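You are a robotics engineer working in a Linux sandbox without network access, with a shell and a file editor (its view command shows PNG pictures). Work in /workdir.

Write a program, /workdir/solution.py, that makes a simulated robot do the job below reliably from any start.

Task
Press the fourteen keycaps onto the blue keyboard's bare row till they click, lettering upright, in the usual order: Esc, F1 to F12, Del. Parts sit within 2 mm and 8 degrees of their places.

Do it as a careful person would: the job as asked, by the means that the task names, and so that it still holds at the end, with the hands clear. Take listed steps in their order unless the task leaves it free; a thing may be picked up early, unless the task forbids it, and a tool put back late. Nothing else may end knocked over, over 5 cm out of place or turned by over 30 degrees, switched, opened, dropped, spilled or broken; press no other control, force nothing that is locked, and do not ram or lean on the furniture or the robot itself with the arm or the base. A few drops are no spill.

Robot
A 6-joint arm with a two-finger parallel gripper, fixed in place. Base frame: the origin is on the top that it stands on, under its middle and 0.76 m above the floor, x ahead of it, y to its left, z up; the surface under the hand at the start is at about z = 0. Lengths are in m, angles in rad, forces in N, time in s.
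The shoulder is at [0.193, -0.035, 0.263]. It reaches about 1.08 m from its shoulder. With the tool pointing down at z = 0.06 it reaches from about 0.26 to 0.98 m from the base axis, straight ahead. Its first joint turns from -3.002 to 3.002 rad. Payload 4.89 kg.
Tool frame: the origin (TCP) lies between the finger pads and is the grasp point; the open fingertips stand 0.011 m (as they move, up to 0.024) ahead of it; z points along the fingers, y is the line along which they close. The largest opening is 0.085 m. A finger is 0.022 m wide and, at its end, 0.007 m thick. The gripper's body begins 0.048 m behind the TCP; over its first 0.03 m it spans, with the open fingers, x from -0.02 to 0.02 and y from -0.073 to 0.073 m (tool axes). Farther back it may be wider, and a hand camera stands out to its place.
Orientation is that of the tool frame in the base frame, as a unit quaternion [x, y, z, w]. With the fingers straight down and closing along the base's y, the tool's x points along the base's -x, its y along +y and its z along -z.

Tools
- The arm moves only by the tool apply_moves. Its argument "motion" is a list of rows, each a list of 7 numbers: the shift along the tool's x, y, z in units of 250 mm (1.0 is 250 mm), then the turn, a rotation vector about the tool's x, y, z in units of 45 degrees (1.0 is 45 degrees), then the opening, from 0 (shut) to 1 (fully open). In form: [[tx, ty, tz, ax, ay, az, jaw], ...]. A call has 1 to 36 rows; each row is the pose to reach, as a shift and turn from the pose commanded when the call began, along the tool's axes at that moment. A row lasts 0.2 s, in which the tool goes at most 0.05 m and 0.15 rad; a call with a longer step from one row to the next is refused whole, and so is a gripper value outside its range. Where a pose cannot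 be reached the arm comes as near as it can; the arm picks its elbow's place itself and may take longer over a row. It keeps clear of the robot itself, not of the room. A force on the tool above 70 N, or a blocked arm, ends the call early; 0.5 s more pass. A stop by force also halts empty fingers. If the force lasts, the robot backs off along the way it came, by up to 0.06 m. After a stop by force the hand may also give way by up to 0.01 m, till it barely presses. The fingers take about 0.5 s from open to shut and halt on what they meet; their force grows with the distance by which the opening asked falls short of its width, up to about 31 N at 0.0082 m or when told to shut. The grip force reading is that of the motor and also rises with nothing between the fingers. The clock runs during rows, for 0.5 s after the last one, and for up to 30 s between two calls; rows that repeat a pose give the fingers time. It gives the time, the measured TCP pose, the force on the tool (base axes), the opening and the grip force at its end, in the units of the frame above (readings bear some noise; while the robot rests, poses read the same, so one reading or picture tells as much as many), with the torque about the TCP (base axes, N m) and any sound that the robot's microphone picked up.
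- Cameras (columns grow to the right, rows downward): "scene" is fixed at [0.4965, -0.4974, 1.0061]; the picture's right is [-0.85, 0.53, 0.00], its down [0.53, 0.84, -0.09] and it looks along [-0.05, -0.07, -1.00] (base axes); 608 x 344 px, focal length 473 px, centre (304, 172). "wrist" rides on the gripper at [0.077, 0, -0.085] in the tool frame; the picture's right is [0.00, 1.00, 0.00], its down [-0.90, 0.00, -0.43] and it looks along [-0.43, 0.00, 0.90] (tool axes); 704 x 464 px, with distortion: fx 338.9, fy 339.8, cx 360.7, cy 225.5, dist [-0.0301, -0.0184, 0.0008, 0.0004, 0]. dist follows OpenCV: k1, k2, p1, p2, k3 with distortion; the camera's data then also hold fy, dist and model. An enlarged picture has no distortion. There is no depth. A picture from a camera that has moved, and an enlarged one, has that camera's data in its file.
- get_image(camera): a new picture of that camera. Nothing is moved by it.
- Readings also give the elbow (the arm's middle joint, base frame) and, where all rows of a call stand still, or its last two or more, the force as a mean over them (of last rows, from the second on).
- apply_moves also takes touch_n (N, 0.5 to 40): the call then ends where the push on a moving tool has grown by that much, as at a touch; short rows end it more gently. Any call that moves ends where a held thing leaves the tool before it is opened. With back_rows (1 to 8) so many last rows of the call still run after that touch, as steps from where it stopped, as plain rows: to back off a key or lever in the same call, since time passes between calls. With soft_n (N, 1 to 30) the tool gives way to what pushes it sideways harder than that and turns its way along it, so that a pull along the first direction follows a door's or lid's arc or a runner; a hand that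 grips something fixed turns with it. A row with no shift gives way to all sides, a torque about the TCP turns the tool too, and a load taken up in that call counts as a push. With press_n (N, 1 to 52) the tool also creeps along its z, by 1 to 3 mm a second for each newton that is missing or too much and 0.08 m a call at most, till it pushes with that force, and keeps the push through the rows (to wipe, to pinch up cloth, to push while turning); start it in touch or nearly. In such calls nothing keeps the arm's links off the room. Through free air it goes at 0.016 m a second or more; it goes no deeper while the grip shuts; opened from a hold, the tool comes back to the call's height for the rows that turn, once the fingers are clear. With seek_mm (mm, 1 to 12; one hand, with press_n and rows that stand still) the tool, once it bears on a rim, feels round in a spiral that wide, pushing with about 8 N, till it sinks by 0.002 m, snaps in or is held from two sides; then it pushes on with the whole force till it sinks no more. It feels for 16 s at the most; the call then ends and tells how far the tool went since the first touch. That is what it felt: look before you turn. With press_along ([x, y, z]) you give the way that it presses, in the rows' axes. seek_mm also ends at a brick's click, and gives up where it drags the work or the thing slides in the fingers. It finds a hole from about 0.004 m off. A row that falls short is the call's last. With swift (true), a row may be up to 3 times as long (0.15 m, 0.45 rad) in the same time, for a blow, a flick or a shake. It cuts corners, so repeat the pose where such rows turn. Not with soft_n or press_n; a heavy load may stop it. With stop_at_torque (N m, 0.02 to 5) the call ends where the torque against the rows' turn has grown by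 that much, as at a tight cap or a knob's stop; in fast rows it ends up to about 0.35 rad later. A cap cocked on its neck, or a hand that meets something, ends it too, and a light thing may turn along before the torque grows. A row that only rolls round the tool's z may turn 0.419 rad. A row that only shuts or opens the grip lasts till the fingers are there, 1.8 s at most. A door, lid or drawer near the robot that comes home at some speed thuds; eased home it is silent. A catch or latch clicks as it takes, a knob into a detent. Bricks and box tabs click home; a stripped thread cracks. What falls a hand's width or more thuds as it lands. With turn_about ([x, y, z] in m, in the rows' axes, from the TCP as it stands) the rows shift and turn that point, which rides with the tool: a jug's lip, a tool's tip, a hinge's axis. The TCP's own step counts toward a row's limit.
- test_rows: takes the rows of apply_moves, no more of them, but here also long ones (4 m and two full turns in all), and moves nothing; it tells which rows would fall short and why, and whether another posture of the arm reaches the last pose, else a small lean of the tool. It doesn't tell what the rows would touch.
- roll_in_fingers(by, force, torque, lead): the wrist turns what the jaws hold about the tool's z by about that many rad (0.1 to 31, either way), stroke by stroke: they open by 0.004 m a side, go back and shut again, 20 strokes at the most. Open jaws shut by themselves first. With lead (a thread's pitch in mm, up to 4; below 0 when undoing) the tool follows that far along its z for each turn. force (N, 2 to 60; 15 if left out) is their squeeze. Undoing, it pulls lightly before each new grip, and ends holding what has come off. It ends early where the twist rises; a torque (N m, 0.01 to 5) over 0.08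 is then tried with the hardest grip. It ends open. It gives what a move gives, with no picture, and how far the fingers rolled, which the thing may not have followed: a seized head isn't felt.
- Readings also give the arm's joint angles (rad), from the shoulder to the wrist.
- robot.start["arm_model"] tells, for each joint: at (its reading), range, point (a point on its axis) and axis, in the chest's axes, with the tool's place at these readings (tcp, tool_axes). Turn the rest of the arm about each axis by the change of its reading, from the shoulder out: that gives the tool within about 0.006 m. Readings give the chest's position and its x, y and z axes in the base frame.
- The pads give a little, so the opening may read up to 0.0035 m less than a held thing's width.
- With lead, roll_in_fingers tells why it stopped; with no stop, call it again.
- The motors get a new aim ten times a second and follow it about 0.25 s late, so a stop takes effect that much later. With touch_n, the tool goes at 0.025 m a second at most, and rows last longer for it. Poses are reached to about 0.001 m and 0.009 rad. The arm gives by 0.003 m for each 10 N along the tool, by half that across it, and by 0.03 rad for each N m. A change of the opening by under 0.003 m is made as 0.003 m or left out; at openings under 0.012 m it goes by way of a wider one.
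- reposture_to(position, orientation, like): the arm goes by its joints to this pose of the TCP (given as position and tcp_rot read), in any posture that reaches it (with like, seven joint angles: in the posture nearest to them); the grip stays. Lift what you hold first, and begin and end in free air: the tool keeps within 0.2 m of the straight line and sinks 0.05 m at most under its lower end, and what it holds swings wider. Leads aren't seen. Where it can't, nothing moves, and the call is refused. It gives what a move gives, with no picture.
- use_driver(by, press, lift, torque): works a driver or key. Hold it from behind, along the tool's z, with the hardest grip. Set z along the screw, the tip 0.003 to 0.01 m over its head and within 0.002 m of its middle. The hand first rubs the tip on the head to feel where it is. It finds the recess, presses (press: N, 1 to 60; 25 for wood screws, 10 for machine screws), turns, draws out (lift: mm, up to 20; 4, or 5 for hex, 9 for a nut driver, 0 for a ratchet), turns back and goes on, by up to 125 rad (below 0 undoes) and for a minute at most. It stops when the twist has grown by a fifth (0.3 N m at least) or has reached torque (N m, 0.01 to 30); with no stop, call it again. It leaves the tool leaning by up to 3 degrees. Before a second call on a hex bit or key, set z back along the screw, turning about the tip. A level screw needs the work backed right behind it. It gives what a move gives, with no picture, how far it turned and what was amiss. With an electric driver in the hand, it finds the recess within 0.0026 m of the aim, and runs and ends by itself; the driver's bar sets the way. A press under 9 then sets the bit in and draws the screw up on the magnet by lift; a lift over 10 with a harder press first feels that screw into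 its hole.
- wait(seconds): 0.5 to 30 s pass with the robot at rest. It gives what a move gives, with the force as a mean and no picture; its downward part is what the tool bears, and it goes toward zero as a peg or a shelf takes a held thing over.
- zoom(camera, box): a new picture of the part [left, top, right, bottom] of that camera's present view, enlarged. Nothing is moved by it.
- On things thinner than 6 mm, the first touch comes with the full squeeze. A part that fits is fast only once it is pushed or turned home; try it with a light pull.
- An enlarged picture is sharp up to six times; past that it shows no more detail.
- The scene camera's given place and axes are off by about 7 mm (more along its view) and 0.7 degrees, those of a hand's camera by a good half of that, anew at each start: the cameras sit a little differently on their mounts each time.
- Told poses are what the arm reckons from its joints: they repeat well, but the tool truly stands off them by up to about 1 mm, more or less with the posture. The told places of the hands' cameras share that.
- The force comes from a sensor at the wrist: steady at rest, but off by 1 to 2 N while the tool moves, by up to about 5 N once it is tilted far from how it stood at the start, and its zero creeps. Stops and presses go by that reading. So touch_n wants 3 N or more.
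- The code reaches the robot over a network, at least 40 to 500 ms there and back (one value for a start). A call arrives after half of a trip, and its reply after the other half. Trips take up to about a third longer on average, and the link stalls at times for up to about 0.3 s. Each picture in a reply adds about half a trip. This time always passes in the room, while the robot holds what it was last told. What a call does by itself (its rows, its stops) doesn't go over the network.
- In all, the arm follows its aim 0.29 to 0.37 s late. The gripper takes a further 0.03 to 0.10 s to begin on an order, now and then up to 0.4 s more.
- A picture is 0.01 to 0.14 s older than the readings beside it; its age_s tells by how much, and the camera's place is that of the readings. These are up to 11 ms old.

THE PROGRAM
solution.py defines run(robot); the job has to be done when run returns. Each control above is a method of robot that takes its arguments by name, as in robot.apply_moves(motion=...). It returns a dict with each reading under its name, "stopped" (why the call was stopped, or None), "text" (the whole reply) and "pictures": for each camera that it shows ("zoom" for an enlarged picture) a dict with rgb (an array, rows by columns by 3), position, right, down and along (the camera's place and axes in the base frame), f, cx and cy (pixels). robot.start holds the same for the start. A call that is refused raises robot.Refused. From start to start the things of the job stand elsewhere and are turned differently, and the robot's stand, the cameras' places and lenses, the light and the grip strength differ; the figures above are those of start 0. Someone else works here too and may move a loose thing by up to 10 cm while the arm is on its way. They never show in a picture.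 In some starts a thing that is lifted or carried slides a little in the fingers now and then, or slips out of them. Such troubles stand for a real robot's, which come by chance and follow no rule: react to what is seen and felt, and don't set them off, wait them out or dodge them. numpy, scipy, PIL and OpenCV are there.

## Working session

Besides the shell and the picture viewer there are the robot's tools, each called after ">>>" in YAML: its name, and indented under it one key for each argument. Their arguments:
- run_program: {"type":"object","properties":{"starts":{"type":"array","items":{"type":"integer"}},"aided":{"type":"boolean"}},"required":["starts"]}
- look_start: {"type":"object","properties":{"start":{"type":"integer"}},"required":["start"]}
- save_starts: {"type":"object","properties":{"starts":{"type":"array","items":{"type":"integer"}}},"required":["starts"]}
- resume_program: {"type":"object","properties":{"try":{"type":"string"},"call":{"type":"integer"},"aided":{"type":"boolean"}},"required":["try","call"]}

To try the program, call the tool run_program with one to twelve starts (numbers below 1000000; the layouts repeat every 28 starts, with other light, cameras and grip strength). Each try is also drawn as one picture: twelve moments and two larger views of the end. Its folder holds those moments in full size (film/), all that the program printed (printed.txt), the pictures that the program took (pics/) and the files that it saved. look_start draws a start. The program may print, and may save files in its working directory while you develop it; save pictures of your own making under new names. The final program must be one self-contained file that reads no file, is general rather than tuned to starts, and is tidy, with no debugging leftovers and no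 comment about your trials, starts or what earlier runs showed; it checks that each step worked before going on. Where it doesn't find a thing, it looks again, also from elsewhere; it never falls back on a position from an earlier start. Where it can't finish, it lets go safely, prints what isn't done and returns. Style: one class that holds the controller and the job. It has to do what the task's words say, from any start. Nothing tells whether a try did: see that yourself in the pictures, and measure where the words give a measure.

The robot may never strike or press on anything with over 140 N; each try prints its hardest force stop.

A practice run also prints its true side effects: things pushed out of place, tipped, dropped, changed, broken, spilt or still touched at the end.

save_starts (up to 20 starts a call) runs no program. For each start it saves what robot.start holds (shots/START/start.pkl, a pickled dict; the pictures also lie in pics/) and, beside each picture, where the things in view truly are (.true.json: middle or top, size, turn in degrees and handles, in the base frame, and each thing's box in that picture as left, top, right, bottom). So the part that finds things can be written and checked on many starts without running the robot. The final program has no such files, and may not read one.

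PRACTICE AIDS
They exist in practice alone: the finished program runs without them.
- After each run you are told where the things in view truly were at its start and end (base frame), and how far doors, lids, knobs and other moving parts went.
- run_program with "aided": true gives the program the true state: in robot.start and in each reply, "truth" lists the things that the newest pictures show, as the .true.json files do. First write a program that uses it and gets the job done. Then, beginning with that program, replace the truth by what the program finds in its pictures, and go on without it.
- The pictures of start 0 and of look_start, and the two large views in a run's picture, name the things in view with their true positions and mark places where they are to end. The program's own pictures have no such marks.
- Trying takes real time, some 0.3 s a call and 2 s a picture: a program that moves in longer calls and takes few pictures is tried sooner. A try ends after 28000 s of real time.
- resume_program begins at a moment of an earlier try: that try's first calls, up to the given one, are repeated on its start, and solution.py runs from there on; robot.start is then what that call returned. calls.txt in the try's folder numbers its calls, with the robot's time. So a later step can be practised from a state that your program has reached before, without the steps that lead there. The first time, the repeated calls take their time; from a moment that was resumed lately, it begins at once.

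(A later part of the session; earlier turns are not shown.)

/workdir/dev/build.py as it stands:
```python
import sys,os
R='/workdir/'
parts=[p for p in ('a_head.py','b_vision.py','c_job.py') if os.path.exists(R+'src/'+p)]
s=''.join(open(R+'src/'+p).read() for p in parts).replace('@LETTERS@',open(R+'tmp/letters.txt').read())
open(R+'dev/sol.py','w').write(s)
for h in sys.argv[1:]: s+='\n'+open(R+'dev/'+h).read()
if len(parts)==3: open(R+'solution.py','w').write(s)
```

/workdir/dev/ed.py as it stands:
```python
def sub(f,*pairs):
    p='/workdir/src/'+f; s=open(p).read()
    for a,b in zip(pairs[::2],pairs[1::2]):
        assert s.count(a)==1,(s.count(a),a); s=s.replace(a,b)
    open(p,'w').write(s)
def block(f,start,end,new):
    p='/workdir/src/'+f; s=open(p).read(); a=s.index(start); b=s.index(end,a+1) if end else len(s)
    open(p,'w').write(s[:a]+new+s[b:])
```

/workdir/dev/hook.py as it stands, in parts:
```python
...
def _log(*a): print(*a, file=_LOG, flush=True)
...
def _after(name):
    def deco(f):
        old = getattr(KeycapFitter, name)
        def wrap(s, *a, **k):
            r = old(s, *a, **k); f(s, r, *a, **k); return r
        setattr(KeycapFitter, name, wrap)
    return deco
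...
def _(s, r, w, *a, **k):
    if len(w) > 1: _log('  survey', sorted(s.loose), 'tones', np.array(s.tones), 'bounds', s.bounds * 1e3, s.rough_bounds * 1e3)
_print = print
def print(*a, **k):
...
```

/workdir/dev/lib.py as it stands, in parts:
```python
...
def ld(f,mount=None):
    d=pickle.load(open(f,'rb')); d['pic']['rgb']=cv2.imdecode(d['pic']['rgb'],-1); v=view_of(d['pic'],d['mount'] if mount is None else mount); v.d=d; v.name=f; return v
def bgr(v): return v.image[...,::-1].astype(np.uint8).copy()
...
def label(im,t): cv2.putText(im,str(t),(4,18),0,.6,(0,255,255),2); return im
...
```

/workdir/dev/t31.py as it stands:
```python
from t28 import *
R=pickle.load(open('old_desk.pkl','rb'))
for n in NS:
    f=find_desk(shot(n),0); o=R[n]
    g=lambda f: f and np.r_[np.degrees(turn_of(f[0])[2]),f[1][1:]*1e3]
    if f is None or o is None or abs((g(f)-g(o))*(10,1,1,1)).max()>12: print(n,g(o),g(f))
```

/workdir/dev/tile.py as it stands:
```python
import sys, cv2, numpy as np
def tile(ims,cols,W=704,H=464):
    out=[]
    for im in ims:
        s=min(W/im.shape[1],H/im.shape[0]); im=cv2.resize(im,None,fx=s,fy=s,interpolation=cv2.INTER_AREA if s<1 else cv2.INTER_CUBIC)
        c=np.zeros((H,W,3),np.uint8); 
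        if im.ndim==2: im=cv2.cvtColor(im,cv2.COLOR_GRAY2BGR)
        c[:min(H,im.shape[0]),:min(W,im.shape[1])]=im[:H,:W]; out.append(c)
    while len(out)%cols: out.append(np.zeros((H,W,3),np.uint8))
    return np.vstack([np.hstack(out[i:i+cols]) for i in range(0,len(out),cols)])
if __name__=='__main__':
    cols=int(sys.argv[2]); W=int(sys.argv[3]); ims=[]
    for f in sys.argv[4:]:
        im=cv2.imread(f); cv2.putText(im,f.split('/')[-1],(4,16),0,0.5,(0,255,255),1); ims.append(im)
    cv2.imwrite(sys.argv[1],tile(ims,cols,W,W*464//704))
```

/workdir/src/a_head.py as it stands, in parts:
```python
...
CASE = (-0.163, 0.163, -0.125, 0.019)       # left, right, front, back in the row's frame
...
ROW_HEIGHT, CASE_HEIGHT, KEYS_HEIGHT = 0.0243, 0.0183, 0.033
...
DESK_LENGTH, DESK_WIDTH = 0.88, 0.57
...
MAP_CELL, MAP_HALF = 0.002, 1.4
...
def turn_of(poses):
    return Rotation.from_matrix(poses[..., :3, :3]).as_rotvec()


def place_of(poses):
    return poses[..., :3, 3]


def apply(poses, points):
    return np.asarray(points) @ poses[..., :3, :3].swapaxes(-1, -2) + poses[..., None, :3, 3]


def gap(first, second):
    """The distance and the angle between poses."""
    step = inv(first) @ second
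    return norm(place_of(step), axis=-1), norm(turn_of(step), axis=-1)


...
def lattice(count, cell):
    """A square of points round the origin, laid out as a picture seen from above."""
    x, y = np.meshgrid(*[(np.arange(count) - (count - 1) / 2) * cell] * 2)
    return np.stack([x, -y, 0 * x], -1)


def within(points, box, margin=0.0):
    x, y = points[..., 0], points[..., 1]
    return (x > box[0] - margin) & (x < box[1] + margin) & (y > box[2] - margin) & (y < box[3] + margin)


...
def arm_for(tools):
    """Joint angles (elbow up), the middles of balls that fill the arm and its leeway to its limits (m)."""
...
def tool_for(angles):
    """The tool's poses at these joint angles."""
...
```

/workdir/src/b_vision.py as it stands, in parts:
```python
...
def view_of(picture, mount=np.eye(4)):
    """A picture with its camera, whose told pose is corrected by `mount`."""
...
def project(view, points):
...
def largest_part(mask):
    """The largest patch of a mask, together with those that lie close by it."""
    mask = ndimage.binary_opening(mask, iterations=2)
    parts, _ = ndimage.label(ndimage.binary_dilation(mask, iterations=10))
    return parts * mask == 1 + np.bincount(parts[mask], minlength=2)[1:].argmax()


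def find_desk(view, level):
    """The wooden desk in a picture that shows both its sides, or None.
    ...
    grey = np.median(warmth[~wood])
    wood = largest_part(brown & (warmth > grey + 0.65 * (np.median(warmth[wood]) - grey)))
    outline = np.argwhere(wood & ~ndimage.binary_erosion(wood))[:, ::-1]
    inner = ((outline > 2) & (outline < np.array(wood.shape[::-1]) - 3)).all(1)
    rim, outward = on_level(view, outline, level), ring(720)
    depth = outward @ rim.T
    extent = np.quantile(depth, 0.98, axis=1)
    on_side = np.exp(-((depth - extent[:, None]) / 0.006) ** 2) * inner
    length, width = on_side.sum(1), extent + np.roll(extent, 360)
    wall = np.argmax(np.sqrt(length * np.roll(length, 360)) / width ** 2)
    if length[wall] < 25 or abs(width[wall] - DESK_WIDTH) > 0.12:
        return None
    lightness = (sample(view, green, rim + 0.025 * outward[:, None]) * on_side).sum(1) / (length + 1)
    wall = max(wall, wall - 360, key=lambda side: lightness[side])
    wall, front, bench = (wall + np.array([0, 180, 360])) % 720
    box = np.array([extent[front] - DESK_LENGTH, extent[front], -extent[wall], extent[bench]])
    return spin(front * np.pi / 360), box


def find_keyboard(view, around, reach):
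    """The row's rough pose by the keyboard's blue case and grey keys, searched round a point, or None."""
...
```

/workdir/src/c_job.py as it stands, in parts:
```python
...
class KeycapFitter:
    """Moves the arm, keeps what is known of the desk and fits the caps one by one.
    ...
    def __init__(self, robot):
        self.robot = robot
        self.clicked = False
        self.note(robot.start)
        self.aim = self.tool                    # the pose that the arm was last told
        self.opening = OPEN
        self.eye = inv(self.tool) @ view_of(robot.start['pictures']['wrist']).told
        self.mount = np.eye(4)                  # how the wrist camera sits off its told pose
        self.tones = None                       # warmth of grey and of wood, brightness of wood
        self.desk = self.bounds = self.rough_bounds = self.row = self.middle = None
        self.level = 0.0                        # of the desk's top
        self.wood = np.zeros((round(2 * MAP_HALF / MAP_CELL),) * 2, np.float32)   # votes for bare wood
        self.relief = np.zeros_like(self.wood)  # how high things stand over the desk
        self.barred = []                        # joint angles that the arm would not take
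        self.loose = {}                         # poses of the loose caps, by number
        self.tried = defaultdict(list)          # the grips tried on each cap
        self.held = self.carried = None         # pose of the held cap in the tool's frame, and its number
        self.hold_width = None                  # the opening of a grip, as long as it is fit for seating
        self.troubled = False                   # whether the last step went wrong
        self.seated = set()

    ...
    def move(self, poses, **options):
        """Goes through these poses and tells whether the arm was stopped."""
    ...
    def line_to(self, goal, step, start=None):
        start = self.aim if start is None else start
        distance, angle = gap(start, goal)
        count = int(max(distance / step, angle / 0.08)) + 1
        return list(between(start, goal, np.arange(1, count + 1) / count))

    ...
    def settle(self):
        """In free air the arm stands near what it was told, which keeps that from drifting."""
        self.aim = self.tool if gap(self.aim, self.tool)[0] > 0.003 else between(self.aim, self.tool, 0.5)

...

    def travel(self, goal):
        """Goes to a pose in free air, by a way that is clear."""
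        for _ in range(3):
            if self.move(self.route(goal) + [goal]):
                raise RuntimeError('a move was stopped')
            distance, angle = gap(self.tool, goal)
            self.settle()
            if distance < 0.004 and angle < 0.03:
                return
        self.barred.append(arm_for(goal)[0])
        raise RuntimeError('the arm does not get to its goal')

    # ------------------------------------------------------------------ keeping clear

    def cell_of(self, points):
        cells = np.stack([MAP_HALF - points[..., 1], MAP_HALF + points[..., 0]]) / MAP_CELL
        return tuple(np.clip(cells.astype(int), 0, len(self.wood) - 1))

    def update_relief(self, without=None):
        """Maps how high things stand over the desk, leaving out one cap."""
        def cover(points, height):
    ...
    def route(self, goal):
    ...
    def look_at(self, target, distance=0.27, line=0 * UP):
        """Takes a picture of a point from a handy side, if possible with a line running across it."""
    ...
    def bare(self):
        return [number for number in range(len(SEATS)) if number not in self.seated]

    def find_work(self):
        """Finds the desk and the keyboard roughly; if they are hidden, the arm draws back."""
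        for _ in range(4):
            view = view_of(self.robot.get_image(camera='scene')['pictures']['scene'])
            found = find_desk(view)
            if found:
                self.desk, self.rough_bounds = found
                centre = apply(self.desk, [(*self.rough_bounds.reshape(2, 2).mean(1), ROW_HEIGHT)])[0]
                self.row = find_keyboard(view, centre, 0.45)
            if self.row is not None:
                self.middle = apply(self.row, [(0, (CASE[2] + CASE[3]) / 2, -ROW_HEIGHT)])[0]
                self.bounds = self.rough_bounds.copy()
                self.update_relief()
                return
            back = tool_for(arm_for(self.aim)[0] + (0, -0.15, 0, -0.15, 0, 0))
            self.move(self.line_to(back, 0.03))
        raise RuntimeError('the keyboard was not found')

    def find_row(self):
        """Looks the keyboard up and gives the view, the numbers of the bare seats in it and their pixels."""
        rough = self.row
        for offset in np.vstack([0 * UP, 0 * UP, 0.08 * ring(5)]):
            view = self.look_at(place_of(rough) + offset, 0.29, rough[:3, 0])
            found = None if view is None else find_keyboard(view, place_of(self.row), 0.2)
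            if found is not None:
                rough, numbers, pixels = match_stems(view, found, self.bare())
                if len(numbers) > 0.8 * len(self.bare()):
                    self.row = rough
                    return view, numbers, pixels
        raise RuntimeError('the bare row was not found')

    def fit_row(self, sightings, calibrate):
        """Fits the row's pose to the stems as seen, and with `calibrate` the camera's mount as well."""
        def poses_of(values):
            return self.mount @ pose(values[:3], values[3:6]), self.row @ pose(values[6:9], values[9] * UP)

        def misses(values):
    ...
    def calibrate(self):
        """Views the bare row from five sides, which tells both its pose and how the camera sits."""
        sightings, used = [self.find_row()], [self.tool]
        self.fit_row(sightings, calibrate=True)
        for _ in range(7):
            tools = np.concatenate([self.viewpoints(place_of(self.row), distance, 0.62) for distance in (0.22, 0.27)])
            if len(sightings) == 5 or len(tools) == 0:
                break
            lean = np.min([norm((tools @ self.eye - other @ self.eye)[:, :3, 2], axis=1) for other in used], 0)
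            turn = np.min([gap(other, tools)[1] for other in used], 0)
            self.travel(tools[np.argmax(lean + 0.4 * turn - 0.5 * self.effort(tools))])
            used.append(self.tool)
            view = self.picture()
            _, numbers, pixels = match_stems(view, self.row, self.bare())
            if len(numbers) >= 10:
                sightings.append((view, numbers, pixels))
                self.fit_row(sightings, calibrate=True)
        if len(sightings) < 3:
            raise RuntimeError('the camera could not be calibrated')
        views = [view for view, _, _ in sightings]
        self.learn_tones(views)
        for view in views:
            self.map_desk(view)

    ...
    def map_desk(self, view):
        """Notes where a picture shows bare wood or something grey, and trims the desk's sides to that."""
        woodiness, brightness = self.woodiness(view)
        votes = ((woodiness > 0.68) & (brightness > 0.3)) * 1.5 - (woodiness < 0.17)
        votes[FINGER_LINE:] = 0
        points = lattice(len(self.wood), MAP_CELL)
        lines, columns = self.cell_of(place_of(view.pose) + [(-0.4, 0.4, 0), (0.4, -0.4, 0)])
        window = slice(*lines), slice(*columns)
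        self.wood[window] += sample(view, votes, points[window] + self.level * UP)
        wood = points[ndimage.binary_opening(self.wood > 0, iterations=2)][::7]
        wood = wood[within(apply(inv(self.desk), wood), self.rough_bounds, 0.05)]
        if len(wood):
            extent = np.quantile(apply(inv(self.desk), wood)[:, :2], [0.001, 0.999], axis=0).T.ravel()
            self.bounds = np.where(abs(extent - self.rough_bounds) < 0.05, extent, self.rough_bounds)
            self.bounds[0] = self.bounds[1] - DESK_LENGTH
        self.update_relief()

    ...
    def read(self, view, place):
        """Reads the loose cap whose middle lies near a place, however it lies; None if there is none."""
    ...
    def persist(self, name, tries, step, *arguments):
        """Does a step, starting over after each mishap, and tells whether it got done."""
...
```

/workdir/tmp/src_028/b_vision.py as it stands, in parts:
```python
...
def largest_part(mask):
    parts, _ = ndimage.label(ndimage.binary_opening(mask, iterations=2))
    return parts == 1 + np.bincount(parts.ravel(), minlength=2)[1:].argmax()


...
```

View /workdir/dev/o.png

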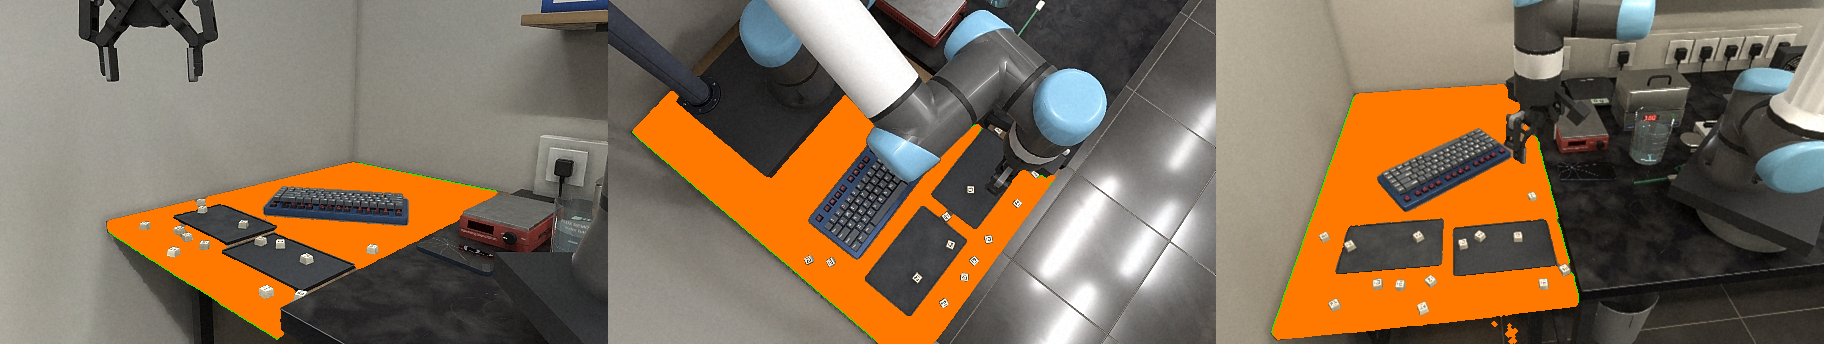

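```bash
cd /workdir/dev; cat > e2.py <<'E'
from ed import *
sub('b_vision.py','''    mask = ndimage.binary_opening(mask, iterations=2)
    parts, _ =''','''    parts, _ = ndimage.label(ndimage.binary_opening(mask, iterations=2))
    mask = (parts > 0) & (np.bincount(parts.ravel())[parts] > 400)
    parts, _ =''',
'''    length, width = on_side.sum(1), extent + np.roll(extent, 360)
    wall = np.argmax(np.sqrt(length * np.roll(length, 360)) / width ** 2)
    if length[wall] < 25 or abs(width[wall] - DESK_WIDTH) > 0.12:
        return None
''','''    length, width = on_side.sum(1), extent + np.roll(extent, 360)
    fit = np.sqrt(length * np.roll(length, 360)) * np.exp(-((width - DESK_WIDTH) / 0.12) ** 2)
    wall = fit.argmax()
    if fit[wall] < 30:
        return None
''')
block('c_job.py','    def travel(self, goal):','    # ------------------------------------------------------------------ keeping clear','''    def travel(self, goal):
        """Goes to a pose in free air, by a way that is clear. If the arm meets something after all,
        it goes back as it came and keeps away from there."""
        for _ in range(3):
            way = np.array([self.aim, *self.route(goal), goal])
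            if self.move(way[1:]):
                self.barred.append(arm_for(self.tool)[0])
                distance, angle = gap(way, self.tool)
                back = way[np.argmin(3 * distance + angle)::-1][:6]
                self.move(self.line_to(back[0], 0.03) + list(back))
                raise RuntimeError('the arm met something on its way')
            distance, angle = gap(self.tool, goal)
            self.settle()
            if distance < 0.004 and angle < 0.03:
                return
        self.barred.append(arm_for(goal)[0])
        raise RuntimeError('the arm does not get to its goal')

''')
block('c_job.py','    def find_work(self):','    def find_row(self):','''    def find_work(self):
        """Finds the desk and the keyboard roughly; if they are hidden, the arm draws back."""
        for _ in range(4):
            view = view_of(self.robot.get_image(camera='scene')['pictures']['scene'])
            found = find_desk(view, self.level)
            if found:
                self.desk, self.bounds = found
                centre = apply(self.desk, [(*self.bounds.reshape(2, 2).mean(1), ROW_HEIGHT)])[0]
                self.row = find_keyboard(view, centre, 0.45)
            if self.row is not None:
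                self.middle = apply(self.row, [(0, (CASE[2] + CASE[3]) / 2, -ROW_HEIGHT)])[0]
                self.update_relief()
                return
            back = tool_for(arm_for(self.aim)[0] + (0, -0.15, 0, -0.15, 0, 0))
            self.move(self.line_to(back, 0.03))
        raise RuntimeError('the keyboard was not found')

    def measure_desk(self):
        """Views the desk's open end from high up, till a picture bears out where it was thought to be."""
        for distance in (0.4, 0.4, 0.46, 0.35, 0.52):
            _, front, wall, bench = self.bounds
            target = apply(self.desk, [(front - 0.09, (wall + bench) / 2, self.level)])[0]
            view = self.look_at(target, distance, self.desk[:3, 1])
            if view is not None and self.outline_desk(view) and abs(self.bounds[1] - front) < 0.04:
                return view
        raise RuntimeError('its sides were not found')

    def outline_desk(self, view):
        found = find_desk(view, self.level)
        if found is None or gap(found[0], self.desk)[1] > 0.15:
            return False
        self.desk, self.bounds = found
        self.update_relief()
        return True

''')
sub('c_job.py','self.desk = self.bounds = self.rough_bounds = self.row','self.desk = self.bounds = self.row',
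'''        sightings, used = [self.find_row()], [self.tool]
''','''        overview = self.measure_desk()
        sightings, used = [self.find_row()], [self.tool]
''',
'''        views = [view for view, _, _ in sightings]
''','''        overview.pose = overview.told @ self.mount
        self.outline_desk(overview)
        views = [view for view, _, _ in sightings]
''',
'''        wood = points[ndimage.binary_opening(self.wood > 0, iterations=2)][::7]
        wood = wood[within(apply(inv(self.desk), wood), self.rough_bounds, 0.05)]
        if len(wood):
            extent = np.quantile(apply(inv(self.desk), wood)[:, :2], [0.001, 0.999], axis=0).T.ravel()
            self.bounds = np.where(abs(extent - self.rough_bounds) < 0.05, extent, self.rough_bounds)
            self.bounds[0] = self.bounds[1] - DESK_LENGTH
''','',
'"""Notes where a picture shows bare wood or something grey, and trims the desk\'s sides to that."""','"""Notes where a picture shows bare wood or something grey."""')
s=open('hook.py').read()
s=s.replace("'bounds', s.bounds * 1e3, s.rough_bounds * 1e3)","'bounds', s.bounds * 1e3, 'mapped', _ext(s))")
s=s.replace("_print = print","""def _ext(s):
    w = apply(inv(s.desk), lattice(len(s.wood), MAP_CELL)[ndimage.binary_opening(s.wood > 0, iterations=2)]); w = w[within(w, s.bounds, 0.05)]
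    return np.quantile(w[:, :2], [0.001, 0.999], axis=0).T.ravel() * 1e3
@_after('outline_desk')
def _(s, r, v): _log('  desk', r, np.degrees(turn_of(s.desk)[2]).round(1), s.bounds * 1e3, 'cam', place_of(inv(s.desk) @ v.pose) * 1e3)
_print = print""")
open('hook.py','w').write(s)
E
python3 e2.py; cat > short.py <<'E'
def _run(s):
    if s.persist('Desk', 2, s.find_work) and s.persist('Keyboard', 3, s.calibrate):
        s.persist('Caps', 3, s.survey, set(s.bare()))
KeycapFitter.run = _run
E
python3 build.py hook.py short.py; python3 t31.py
```

```text
122 [ 134.    -14.92 -911.81 -411.92] [ 139.5   170.77 -917.8  -386.5 ]
237 None [   0.    645.23 -348.03  175.19]
```

```bash
cd /workdir/dev; sed -i 's/gap(found\[0\], self.desk)\[1\] > 0.15/gap(found[0], self.desk)[1] > 0.3/' ../src/c_job.py; python3 build.py hook.py short.py
```

```text
(no output)
```

>>> run_program:
  starts: [122,237,1,38,218,265,66,15]
  aided: true

```text
start 122: the program ran to its end; ended at 72 s after 51 calls; force stops 0; side effects: none; picture: runs/034_start122/film.png
truly, at the start (base frame, m): blue keyboard middle [0.673, 0.288, -0.003], turned 78.0 degrees; keycap middle [0.429, 0.24, -0.014], turned -29.0 degrees; keycap middle [0.55, 0.706, -0.014], turned -102.0 degrees; keycap middle [0.549, 0.497, -0.01], turned 79.0 degrees; keycap middle [0.457, 0.452, -0.01], turned 145.0 degrees; keycap middle [0.444, 0.413, -0.01], turned 92.0 degrees; keycap middle [0.249, 0.373, -0.014], turned 67.0 degrees; keycap middle [0.376, 0.364, -0.01], turned -138.0 degrees; keycap middle [0.413, 0.608, -0.014], turned 67.0 degrees; keycap middle [0.523, 0.627, -0.014], turned 143.0 degrees; keycap middle [0.715, 0.622, -0.014], turned 78.0 degrees; keycap middle [0.647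, 0.604, -0.01], turned 169.0 degrees; keycap middle [0.264, 0.426, -0.014], turned 132.0 degrees; keycap middle [0.485, 0.601, -0.014], turned 129.0 degrees; keycap middle [0.445, 0.558, -0.014], turned -3.0 degrees; drying tray middle [0.389, 0.4, -0.016], turned -135.0 degrees
truly, at the end (base frame, m): blue keyboard middle [0.673, 0.288, -0.003], turned 78.0 degrees; keycap middle [0.429, 0.24, -0.014], turned -29.0 degrees; keycap middle [0.55, 0.706, -0.014], turned -102.0 degrees; keycap middle [0.549, 0.497, -0.01], turned 79.0 degrees; keycap middle [0.457, 0.452, -0.01], turned 145.0 degrees; keycap middle [0.444, 0.413, -0.01], turned 92.0 degrees; keycap middle [0.249, 0.373, -0.014], turned 67.0 degrees; keycap middle [0.376, 0.364, -0.01], turned -138.0 degrees; keycap middle [0.413, 0.608, -0.014], turned 67.0 degrees; keycap middle [0.523, 0.627, -0.014], turned 143.0 degrees; keycap middle [0.715, 0.622, -0.014], turned 78.0 degrees; keycap middle [0.647, 0.604, -0.01], turned 169.0 degrees; keycap middle [0.264, 0.426, -0.014], turned 132.0 degrees; keycap middle [0.485, 0.601, -0.014], turned 129.0 degrees; keycap middle [0.445, 0.558, -0.014], turned -3.0 degrees; drying tray middle [0.58, 0.544, -0.016], turned -136.0 degrees
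calls 51 time 71.4 cpu 9

start 237: the program ran to its end; ended at 92 s after 58 calls; force stops 0; side effects: none; picture: runs/034_start237/film.png
truly, at the start (base frame, m): blue keyboard middle [0.329, -0.072, 0.017], turned 91.0 degrees; keycap middle [0.605, 0.177, 0.006], turned 167.0 degrees; keycap middle [0.508, 0.051, 0.01], turned 127.0 degrees; keycap middle [0.534, -0.182, 0.01], turned 177.0 degrees; keycap middle [0.609, -0.014, 0.006], turned -41.0 degrees; keycap middle [0.612, 0.094, 0.006], turned 85.0 degrees; keycap middle [0.502, -0.033, 0.006], turned 166.0 degrees; keycap middle [0.616, -0.115, 0.006], turned -146.0 degrees; keycap middle [0.319, -0.303, 0.006], turned -113.0 degrees; keycap middle [0.548, -0.078, 0.01], turned -73.0 degrees; keycap middle [0.612, -0.073, 0.006], turned 81.0 degrees; keycap middle [0.614, -0.188, 0.006], turned 71.0 degrees; keycap middle [0.352, 0.138, 0.006], turned -75.0 degrees; keycap middle [0.361, -0.276, 0.006], turned -19.0 degrees; keycap middle [0.474, 0.21, 0.006], turned 173.0 degrees; drying tray middle [0.508, 0.092, 0.004], turned 90.0 degrees
truly, at the end (base frame, m): blue keyboard middle [0.329, -0.072, 0.017], turned 91.0 degrees; keycap middle [0.605, 0.177, 0.006], turned 167.0 degrees; keycap middle [0.534, -0.182, 0.01], turned 177.0 degrees; keycap middle [0.612, 0.094, 0.006], turned 85.0 degrees; keycap middle [0.502, -0.033, 0.006], turned 166.0 degrees; keycap middle [0.616, -0.115, 0.006], turned -146.0 degrees; keycap middle [0.319, -0.303, 0.006], turned -113.0 degrees; keycap middle [0.548, -0.078, 0.01], turned -73.0 degrees; keycap middle [0.612, -0.073, 0.006], turned 81.0 degrees; keycap middle [0.614, -0.188, 0.006], turned 71.0 degrees; keycap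 middle [0.352, 0.138, 0.006], turned -75.0 degrees; keycap middle [0.361, -0.276, 0.006], turned -19.0 degrees; keycap middle [0.474, 0.21, 0.006], turned 173.0 degrees; drying tray middle [0.508, -0.152, 0.004], turned 90.0 degrees; drying tray middle [0.508, 0.092, 0.004], turned 90.0 degrees
truly, parts that move: warming plate dial turns from -90 (shut) to 90 (open) degrees: -90 at the start, -90 to -90 on the way, -90 at the end
calls 58 time 91.0 cpu 11

start 1: the program ran to its end; ended at 112 s after 72 calls; force stops 0; side effects: none; picture: runs/034_start1/film.png
truly, at the start (base frame, m): blue keyboard middle [0.802, -0.325, -0.003], turned -14.0 degrees; keycap middle [0.893, -0.027, -0.01], turned -101.0 degrees; keycap middle [0.933, -0.125, -0.011], turned -108.0 degrees; keycap middle [0.949, -0.021, -0.01], turned -3.0 degrees; keycap middle [0.99, 0.062, -0.014], turned 91.0 degrees; keycap middle [0.641, -0.029, -0.01], turned -105.0 degrees; keycap middle [0.633, 0.082, -0.014], turned 107.0 degrees; keycap middle [1.026, -0.168, -0.014], turned -108.0 degrees; keycap middle [0.852, -0.063, -0.01], turned 95.0 degrees; keycap middle [0.729, 0.079, -0.014], turned -154.0 degrees; keycap middle [0.586, 0.071, -0.014], turned 173.0 degrees; keycap middle [0.961, -0.186, -0.014], turned -129.0 degrees; keycap middle [0.619, -0.15, -0.014], turned 59.0 degrees; keycap middle [0.985, -0.003, -0.01], turned -95.0 degrees; keycap middle [0.762, 0.028, -0.01], turned 18.0 degrees
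truly, at the end (base frame, m): blue keyboard middle [0.802, -0.325, -0.003], turned -14.0 degrees; keycap middle [0.893, -0.027, -0.01], turned -101.0 degrees; keycap middle [0.933, -0.125, -0.011], turned -108.0 degrees; keycap middle [0.949, -0.021, -0.01], turned -3.0 degrees; keycap middle [0.99, 0.062, -0.014], turned 91.0 degrees; keycap middle [0.641, -0.029, -0.01], turned -105.0 degrees; keycap middle [0.633, 0.082, -0.014], turned 107.0 degrees; keycap middle [1.026, -0.168, -0.014], turned -108.0 degrees; keycap middle [0.852, -0.063, -0.01], turned 95.0 degrees; keycap middle [0.729, 0.079, -0.014], turned -154.0 degrees; keycap middle [0.586, 0.071, -0.014], turned 173.0 degrees; keycap middle [0.961, -0.186, -0.014], turned -129.0 degrees; keycap middle [0.619, -0.15, -0.014], turned 59.0 degrees; keycap middle [0.985, -0.003, -0.01], turned -95.0 degrees; keycap middle [0.762, 0.028, -0.01], turned 18.0 degrees; drying tray middle [0.678, -0.023, -0.016], turned 180.0 degrees
calls 72 time 111.2 cpu 9

start 38: the program ran to its end; ended at 89 s after 53 calls; force stops 0; side effects: none; picture: runs/034_start38/film.png
truly, at the start (base frame, m): blue keyboard middle [0.673, 0.288, -0.003], turned 78.0 degrees; keycap middle [0.429, 0.24, -0.014], turned -29.0 degrees; keycap middle [0.55, 0.706, -0.014], turned -102.0 degrees; keycap middle [0.549, 0.497, -0.01], turned 79.0 degrees; keycap middle [0.457, 0.452, -0.01], turned 145.0 degrees; keycap middle [0.444, 0.413, -0.01], turned 92.0 degrees; keycap middle [0.249, 0.373, -0.014], turned 67.0 degrees; keycap middle [0.376, 0.364, -0.01], turned -138.0 degrees; keycap middle [0.413, 0.608, -0.014], turned 67.0 degrees; keycap middle [0.523, 0.627, -0.014], turned 143.0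 degrees; keycap middle [0.715, 0.622, -0.014], turned 78.0 degrees; keycap middle [0.647, 0.604, -0.01], turned 169.0 degrees; keycap middle [0.264, 0.426, -0.014], turned 132.0 degrees; keycap middle [0.485, 0.601, -0.014], turned 129.0 degrees; keycap middle [0.445, 0.558, -0.014], turned -3.0 degrees; drying tray middle [0.389, 0.4, -0.016], turned -135.0 degrees
truly, at the end (base frame, m): blue keyboard middle [0.673, 0.288, -0.003], turned 78.0 degrees; keycap middle [0.429, 0.24, -0.014], turned -29.0 degrees; keycap middle [0.55, 0.706, -0.014], turned -102.0 degrees; keycap middle [0.549, 0.497, -0.01], turned 79.0 degrees; keycap middle [0.457, 0.452, -0.01], turned 145.0 degrees; keycap middle [0.444, 0.413, -0.01], turned 92.0 degrees; keycap middle [0.249, 0.373, -0.014], turned 67.0 degrees; keycap middle [0.376, 0.364, -0.01], turned -138.0 degrees; keycap middle [0.413, 0.608, -0.014], turned 67.0 degrees; keycap middle [0.523, 0.627, -0.014], turned 143.0 degrees; keycap middle [0.647, 0.604, -0.01], turned 169.0 degrees; keycap middle [0.264, 0.426, -0.014], turned 132.0 degrees; keycap middle [0.485, 0.601, -0.014], turned 129.0 degrees; keycap middle [0.445, 0.558, -0.014], turned -3.0 degrees; drying tray middle [0.58, 0.544, -0.016], turned -136.0 degrees; drying tray middle [0.389, 0.4, -0.016], turned -135.0 degrees
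calls 53 time 87.7 cpu 7

start 218: the program ran to its end; ended at 122 s after 80 calls; force stops 0; side effects: none; picture: runs/034_start218/film.png
truly, at the start (base frame, m): blue keyboard middle [0.767, 0.34, -0.003], turned -142.0 degrees; keycap middle [0.511, 0.436, -0.01], turned 168.0 degrees; keycap middle [0.577, 0.526, -0.01], turned -48.0 degrees; keycap middle [0.617, 0.374, -0.014], turned 83.0 degrees; keycap middle [0.558, 0.649, -0.014], turned 54.0 degrees; keycap middle [0.531, 0.268, -0.014], turned -155.0 degrees; keycap middle [0.697, 0.597, -0.01], turned -88.0 degrees; keycap middle [0.618, 0.715, -0.014], turned 135.0 degrees; keycap middle [0.719, 0.678, -0.01], turned -126.0 degrees; keycap middle [0.485, 0.599, -0.014], turned -31.0 degrees; keycap middle [0.384, 0.493, -0.014], turned 42.0 degrees; keycap middle [0.753, 0.513, -0.014], turned -36.0 degrees; keycap middle [0.35, 0.471, -0.014], turned -28.0 degrees; keycap middle [0.732, 0.716, -0.01], turned 131.0 degrees; keycap middle [0.56, 0.317, -0.014], turned -107.0 degrees; drying tray middle [0.524, 0.462, -0.016], turned -134.0 degrees
truly, at the end (base frame, m): blue keyboard middle [0.767, 0.34, -0.003], turned -142.0 degrees; keycap middle [0.511, 0.436, -0.01], turned 168.0 degrees; keycap middle [0.577, 0.526, -0.01], turned -48.0 degrees; keycap middle [0.617, 0.374, -0.014], turned 83.0 degrees; keycap middle [0.558, 0.649, -0.014], turned 54.0 degrees; keycap middle [0.531, 0.268, -0.014], turned -155.0 degrees; keycap middle [0.697, 0.597, -0.01], turned -88.0 degrees; keycap middle [0.618, 0.715, -0.014], turned 135.0 degrees; keycap middle [0.719, 0.678, -0.01], turned -126.0 degrees; keycap middle [0.485, 0.599, -0.014], turned -31.0 degrees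; keycap middle [0.384, 0.493, -0.014], turned 42.0 degrees; keycap middle [0.753, 0.513, -0.014], turned -36.0 degrees; keycap middle [0.35, 0.471, -0.014], turned -28.0 degrees; keycap middle [0.732, 0.716, -0.01], turned 131.0 degrees; keycap middle [0.56, 0.317, -0.014], turned -107.0 degrees; drying tray middle [0.524, 0.462, -0.016], turned -134.0 degrees
calls 80 time 120.8 cpu 12

start 265: the program ran to its end; ended at 77 s after 49 calls; force stops 0; side effects: none; picture: runs/034_start265/film.png
truly, at the start (base frame, m): blue keyboard middle [0.329, -0.072, 0.017], turned 91.0 degrees; keycap middle [0.605, 0.177, 0.006], turned 167.0 degrees; keycap middle [0.508, 0.051, 0.01], turned 127.0 degrees; keycap middle [0.534, -0.182, 0.01], turned 177.0 degrees; keycap middle [0.609, -0.014, 0.006], turned -41.0 degrees; keycap middle [0.612, 0.094, 0.006], turned 85.0 degrees; keycap middle [0.502, -0.033, 0.006], turned 166.0 degrees; keycap middle [0.616, -0.115, 0.006], turned -146.0 degrees; keycap middle [0.319, -0.303, 0.006], turned -113.0 degrees; keycap middle [0.548, -0.078, 0.01], turned -73.0 degrees; keycap middle [0.612, -0.073, 0.006], turned 81.0 degrees; keycap middle [0.614, -0.188, 0.006], turned 71.0 degrees; keycap middle [0.352, 0.138, 0.006], turned -75.0 degrees; keycap middle [0.361, -0.276, 0.006], turned -19.0 degrees; keycap middle [0.474, 0.21, 0.006], turned 173.0 degrees; drying tray middle [0.508, 0.092, 0.004], turned 90.0 degrees
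truly, at the end (base frame, m): blue keyboard middle [0.329, -0.072, 0.017], turned 91.0 degrees; keycap middle [0.605, 0.177, 0.006], turned 167.0 degrees; keycap middle [0.508, 0.051, 0.01], turned 127.0 degrees; keycap middle [0.534, -0.182, 0.01], turned 177.0 degrees; keycap middle [0.609, -0.014, 0.006], turned -41.0 degrees; keycap middle [0.612, 0.094, 0.006], turned 85.0 degrees; keycap middle [0.502, -0.033, 0.006], turned 166.0 degrees; keycap middle [0.616, -0.115, 0.006], turned -146.0 degrees; keycap middle [0.319, -0.303, 0.006], turned -113.0 degrees; keycap middle [0.548, -0.078, 0.01], turned -73.0 degrees; keycap middle [0.612, -0.073, 0.006], turned 81.0 degrees; keycap middle [0.614, -0.188, 0.006], turned 71.0 degrees; keycap middle [0.352, 0.138, 0.006], turned -75.0 degrees; keycap middle [0.361, -0.276, 0.006], turned -19.0 degrees; keycap middle [0.474, 0.21, 0.006], turned 173.0 degrees; drying tray middle [0.508, -0.152, 0.004], turned 90.0 degrees
calls 49 time 74.7 cpu 10

start 66: the program ran to its end; ended at 90 s after 56 calls; force stops 0; side effects: none; picture: runs/034_start66/film.png
truly, at the start (base frame, m): blue keyboard middle [0.673, 0.288, -0.003], turned 78.0 degrees; keycap middle [0.429, 0.239, -0.014], turned -29.0 degrees; keycap middle [0.55, 0.706, -0.014], turned -102.0 degrees; keycap middle [0.55, 0.497, -0.01], turned 79.0 degrees; keycap middle [0.457, 0.452, -0.01], turned 145.0 degrees; keycap middle [0.444, 0.413, -0.01], turned 92.0 degrees; keycap middle [0.249, 0.373, -0.014], turned 67.0 degrees; keycap middle [0.376, 0.363, -0.01], turned -139.0 degrees; keycap middle [0.413, 0.608, -0.014], turned 67.0 degrees; keycap middle [0.523, 0.627, -0.014], turned 143.0 degrees; keycap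 middle [0.715, 0.622, -0.014], turned 78.0 degrees; keycap middle [0.647, 0.603, -0.01], turned 169.0 degrees; keycap middle [0.264, 0.426, -0.014], turned 132.0 degrees; keycap middle [0.485, 0.601, -0.014], turned 129.0 degrees; keycap middle [0.445, 0.558, -0.014], turned -3.0 degrees; warming plate middle [0.481, -0.042, 0.025], turned -135.0 degrees
truly, at the end (base frame, m): blue keyboard middle [0.673, 0.288, -0.003], turned 78.0 degrees; keycap middle [0.429, 0.239, -0.014], turned -29.0 degrees; keycap middle [0.55, 0.706, -0.014], turned -102.0 degrees; keycap middle [0.55, 0.497, -0.01], turned 79.0 degrees; keycap middle [0.457, 0.452, -0.01], turned 145.0 degrees; keycap middle [0.444, 0.413, -0.01], turned 92.0 degrees; keycap middle [0.249, 0.373, -0.014], turned 67.0 degrees; keycap middle [0.376, 0.363, -0.01], turned -139.0 degrees; keycap middle [0.413, 0.608, -0.014], turned 67.0 degrees; keycap middle [0.523, 0.627, -0.014], turned 143.0 degrees; keycap middle [0.715, 0.622, -0.014], turned 78.0 degrees; keycap middle [0.647, 0.603, -0.01], turned 169.0 degrees; keycap middle [0.264, 0.426, -0.014], turned 132.0 degrees; keycap middle [0.485, 0.601, -0.014], turned 129.0 degrees; keycap middle [0.445, 0.558, -0.014], turned -3.0 degrees; drying tray middle [0.58, 0.543, -0.016], turned -136.0 degrees
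calls 56 time 86.9 cpu 9

start 15: the program ran to its end; ended at 107 s after 70 calls; force stops 0; side effects: none; picture: runs/034_start15/film.png
truly, at the start (base frame, m): blue keyboard middle [0.712, 0.377, -0.003], turned -107.0 degrees; keycap middle [0.377, 0.524, -0.014], turned 86.0 degrees; keycap middle [0.615, 0.56, -0.014], turned 61.0 degrees; keycap middle [0.544, 0.56, -0.01], turned 87.0 degrees; keycap middle [0.789, 0.657, -0.014], turned -93.0 degrees; keycap middle [0.498, 0.478, -0.01], turned 127.0 degrees; keycap middle [0.346, 0.495, -0.014], turned 47.0 degrees; keycap middle [0.57, 0.731, -0.014], turned -89.0 degrees; keycap middle [0.854, 0.543, -0.014], turned 173.0 degrees; keycap middle [0.53, 0.605, -0.01], turned 135.0 degrees; keycap middle [0.595, 0.765, -0.014], turned -19.0 degrees; keycap middle [0.655, 0.687, -0.01], turned -56.0 degrees; keycap middle [0.531, 0.713, -0.014], turned 65.0 degrees; keycap middle [0.84, 0.605, -0.014], turned -66.0 degrees; keycap middle [0.497, 0.67, -0.014], turned -45.0 degrees; drying tray middle [0.495, 0.506, -0.016], turned -135.0 degrees
truly, at the end (base frame, m): blue keyboard middle [0.712, 0.377, -0.003], turned -107.0 degrees; keycap middle [0.377, 0.524, -0.014], turned 86.0 degrees; keycap middle [0.615, 0.56, -0.014], turned 61.0 degrees; keycap middle [0.544, 0.56, -0.01], turned 87.0 degrees; keycap middle [0.789, 0.657, -0.014], turned -93.0 degrees; keycap middle [0.498, 0.478, -0.01], turned 127.0 degrees; keycap middle [0.346, 0.495, -0.014], turned 47.0 degrees; keycap middle [0.57, 0.731, -0.014], turned -89.0 degrees; keycap middle [0.854, 0.543, -0.014], turned 173.0 degrees; keycap middle [0.53, 0.605, -0.01], turned 135.0 degrees; keycap middle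 [0.595, 0.765, -0.014], turned -19.0 degrees; keycap middle [0.655, 0.687, -0.01], turned -56.0 degrees; keycap middle [0.531, 0.713, -0.014], turned 65.0 degrees; keycap middle [0.84, 0.605, -0.014], turned -66.0 degrees; keycap middle [0.497, 0.67, -0.014], turned -45.0 degrees; drying tray middle [0.495, 0.506, -0.016], turned -135.0 degrees
calls 70 time 106.1 cpu 12
```

```bash
cd /workdir/runs; for d in 034_*; do echo == $d; grep -hE '^  desk|^  survey|^!!' $d/log.txt | sed 's/tones.*bounds/bounds/' | cut -c1-200; done; cd ../dev; cat > t33.py <<'E'
from lib import *
ims=[]
for d in sorted(glob.glob(f'/workdir/runs/{sys.argv[1]}_*')):
    fs=sorted(glob.glob(d+'/v*_get_.pkl')); vs=[ld(f) for f in fs[:12]]; v=[v for v in vs if 'measure_desk' in v.d['who']][-1]; D=vs[-1].d; v=ld(v.name,mount=D['mount'])
    im=bgr(v); bb=D['bounds']; z=D['row'][2,3]-ROW_HEIGHT
    P=np.array([(bb[1]-.35,bb[2],z),(bb[1],bb[2],z),(bb[1],bb[3],z),(bb[1]-.35,bb[3],z)]); P=np.vstack([np.linspace(P[i],P[i+1],9) for i in range(3)])
    cv2.polylines(im,[project(v,apply(D['desk'],P)).astype(np.int32)],False,(0,255,0),1)
    ims.append(label(cv2.resize(im,(470,310),interpolation=cv2.INTER_AREA),d[-8:]))
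cv2.imwrite('o.png',np.vstack([np.hstack(ims[i:i+4]) for i in range(0,len(ims),4)]))
E
python3 t33.py 034
```

```text
== 034_start1
  desk True 90.0 [ -784.84    95.16 -1073.94  -533.12] cam [  57.6 -800.9  399.8]
  desk True 90.0 [ -788.08    91.92 -1073.86  -532.92] cam [   3.5 -803.4  399.7]
  desk True 89.5 [ -773.68   106.32 -1094.72  -525.68] cam [  12.07 -810.4   400.93]
  survey [0, 1, 2, 3, 4, 5, 6, 7, 8, 9, 10, 11, 12, 13] bounds [ -773.68   106.32 -1094.72  -525.68] mapped [ -763.08   107.63 -1100.53  -525.05]
!! calls 72 time 111.2 cpu 9
== 034_start122
  desk True 134.5 [-719.32  160.68 -967.3  -429.89] cam [ 135.49 -640.26  400.1 ]
  desk True 134.5 [-723.44  156.56 -989.99 -421.71] cam [ 135.36 -644.67  401.8 ]
  survey [-1, 0, 1, 2, 3, 4, 5, 6, 8, 9, 10, 11, 12, 13] bounds [-723.44  156.56 -989.99 -421.71] mapped [-597.84  156.69 -995.85 -425.39]
!! calls 51 time 71.4 cpu 9
== 034_start15
  desk True 134.5 [ -728.11   151.89 -1121.73  -593.64] cam [  61.64 -848.23  399.3 ]
  desk True 135.0 [ -730.2    149.8  -1143.23  -575.08] cam [  52.6  -847.67  409.44]
  survey [0, 1, 2, 3, 4, 5, 6, 7, 8, 9, 10, 11, 12, 13] bounds [ -730.2    149.8  -1143.23  -575.08] mapped [ -718.42   149.91 -1144.1   -574.17]
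!! calls 70 time 106.1 cpu 12
== 034_start218
  desk True 135.0 [ -788.49    91.51 -1073.02  -535.68] cam [  52.04 -793.37  400.  ]
  desk True 134.5 [ -784.92    95.08 -1075.08  -537.45] cam [   6.25 -805.16  400.  ]
  desk True 135.0 [ -780.51    99.49 -1093.21  -523.14] cam [   2.81 -802.75  404.57]
  survey [0, 1, 2, 3, 4, 5, 6, 7, 8, 9, 10, 11, 12, 13] bounds [ -780.51    99.49 -1093.21  -523.14] mapped [ -769.33   100.41 -1093.19  -523.26]
!! calls 80 time 120.8 cpu 12
== 034_start237
  desk True 0.0 [-231.83  648.17 -338.98  225.92] cam [556.5 -86.8 400.1]
  desk True 0.5 [-231.84  648.16 -346.76  222.7 ] cam [554.07 -94.3  403.93]
  survey [0, 1, 2, 3, 4, 5, 6, 7, 8, 9, 10, 11, 12, 13] bounds [-231.84  648.16 -346.76  222.7 ] mapped [  28.82  648.63 -347.33  226.37]
!! calls 58 time 91.0 cpu 11
== 034_start265
  desk True 0.0 [-231.33  648.67 -337.73  228.77] cam [573.6 -66.2 400.1]
  desk True 0.0 [-229.86  650.14 -343.7   223.83] cam [574.62 -70.9  400.94]
  survey [-1, 0, 1, 2, 3, 5, 6, 7, 8, 9, 10, 11, 12, 13] bounds [-229.86  650.14 -343.7   223.83] mapped [   1.  651. -345.  225.]
!! calls 49 time 74.7 cpu 10
== 034_start38
  desk True 135.0 [-725.71  154.29 -975.15 -436.09] cam [  89.66 -681.65  400.3 ]
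  desk True 135.0 [-730.95  149.05 -993.57 -425.62] cam [  83.78 -684.7   401.39]
  survey [0, 1, 2, 3, 4, 5, 6, 7, 8, 9, 10, 11, 12, 13] bounds [-730.95  149.05 -993.57 -425.62] mapped [-629.33  149.91 -994.19 -424.26]
!! calls 53 time 87.7 cpu 7
== 034_start66
  desk True 135.0 [-735.43  144.57 -986.24 -440.26] cam [  75.38 -704.56  400.  ]
  desk True 135.0 [-729.82  150.18 -994.37 -426.39] cam [  78.89 -703.26  396.35]
  survey [0, 1, 2, 3, 4, 5, 6, 7, 8, 9, 10, 11, 12, 13] bounds [-729.82  150.18 -994.37 -426.39] mapped [-588.31  149.91 -994.19 -425.68]
!! calls 56 time 86.9 cpu 9
```

View /workdir/dev/o.png

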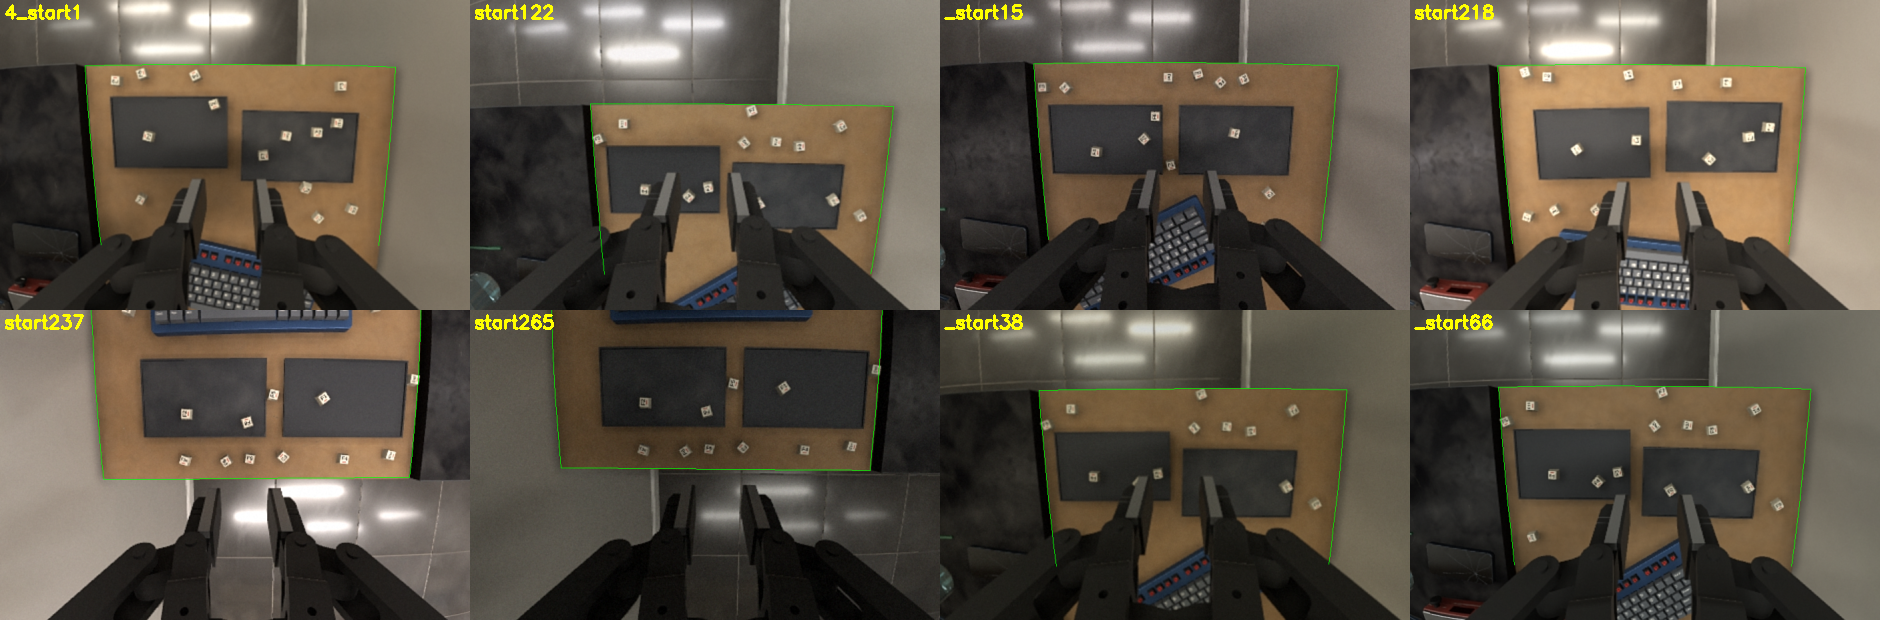

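```bash
cd /workdir/runs; for d in 034_start122 034_start265; do echo == $d; grep -B1 -hE '^  read.*(TUMB|None)' $d/log.txt | cut -c1-200; done; cat ../dev/show.py
```

```text
== 034_start122
#27 zoom read_all/read/close_up
  read [713.13 611.61 -12.43] TUMBLED 0.838 [705.9  605.77  -7.45] [ 76.25  76.25 -64.5 ] ERR [ -9.1  -16.23  12.55] [ 131.09   13.78 -110.9 ] tilt 0
--
#38 zoom read_all/read/close_up
  read [259.28 340.38 -12.43] None
== 034_start265
#31 zoom read_all/read/close_up
  read [ 424.17 -349.29    8.01] None
--
#37 zoom read_all/read/close_up
  read [ 654.02 -164.51    8.01] TUMBLED 0.771 [ 645.47 -156.04   12.98] [ 88.07  67.58 -74.5 ] ERR [31.47 31.96 12.98] [ 135.4     4.73 -114.54] tilt 0
--
#48 zoom read_all/read/close_up
  read [ 220.43 -349.63    8.01] None
from lib import *
d=sys.argv[1]; ims=[]
for c in sys.argv[2:]:
    v=ld(glob.glob(f'/workdir/runs/{d}/v{int(c):04d}_*')[0]); im=cv2.resize(bgr(v),(528,int(528*v.image.shape[0]/v.image.shape[1]))); 
    im=cv2.copyMakeBorder(im,0,max(0,412-im.shape[0]),0,0,0)[:412]; ims.append(label(im,c))
while len(ims)%3: ims.append(ims[0]*0)
cv2.imwrite('/workdir/dev/o.png',np.vstack([np.hstack(ims[i:i+3]) for i in range(0,len(ims),3)]))
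```

```bash
cd /workdir/dev; grep -E 'get_image' ../runs/034_start122/log.txt | tr '\n' ' '; echo; grep -E 'get_image' ../runs/034_start265/log.txt| tr '\n' ' '; cat > t34.py <<'E'
from lib import *
ims=[]
for d,c in (('034_start122',27),('034_start122',38),('034_start265',37)):
    fs=sorted(glob.glob(f'/workdir/runs/{d}/v*'))
    k=[i for i,f in enumerate(fs) if f'v{c:04d}' in f][0]; g=[f for f in fs[:k] if 'get_' in f][-1]
    ims.append(np.vstack([label(cv2.resize(bgr(ld(f)),(600,400)),f[-14:]) for f in (g,fs[k])]))
cv2.imwrite('o.png',np.hstack(ims))
E
python3 t34.py
```

```text
#1 get_image _run/persist/find_work #3 get_image measure_desk/look_at/picture #5 get_image find_row/look_at/picture #7 get_image find_row/look_at/picture #10 get_image persist/calibrate/picture #12 get_image persist/calibrate/picture #15 get_image persist/calibrate/picture #17 get_image persist/calibrate/picture #20 get_image persist/calibrate/picture #22 get_image survey/look_at/picture #26 get_image survey/look_at/picture #29 get_image survey/look_at/picture #35 get_image survey/look_at/picture #37 get_image survey/look_at/picture #42 get_image survey/look_at/picture #48 get_image survey/look_at/picture #50 get_image survey/look_at/picture 
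#1 get_image _run/persist/find_work #3 get_image measure_desk/look_at/picture #5 get_image find_row/look_at/picture #8 get_image persist/calibrate/picture #10 get_image persist/calibrate/picture #13 get_image persist/calibrate/picture #15 get_image persist/calibrate/picture #17 get_image persist/calibrate/picture #19 get_image persist/calibrate/picture #21 get_image survey/look_at/picture #25 get_image survey/look_at/picture #30 get_image survey/look_at/picture #34 get_image survey/look_at/picture #40 get_image survey/look_at/picture #42 get_image survey/look_at/picture #47 get_image survey/look_at/picture 
```

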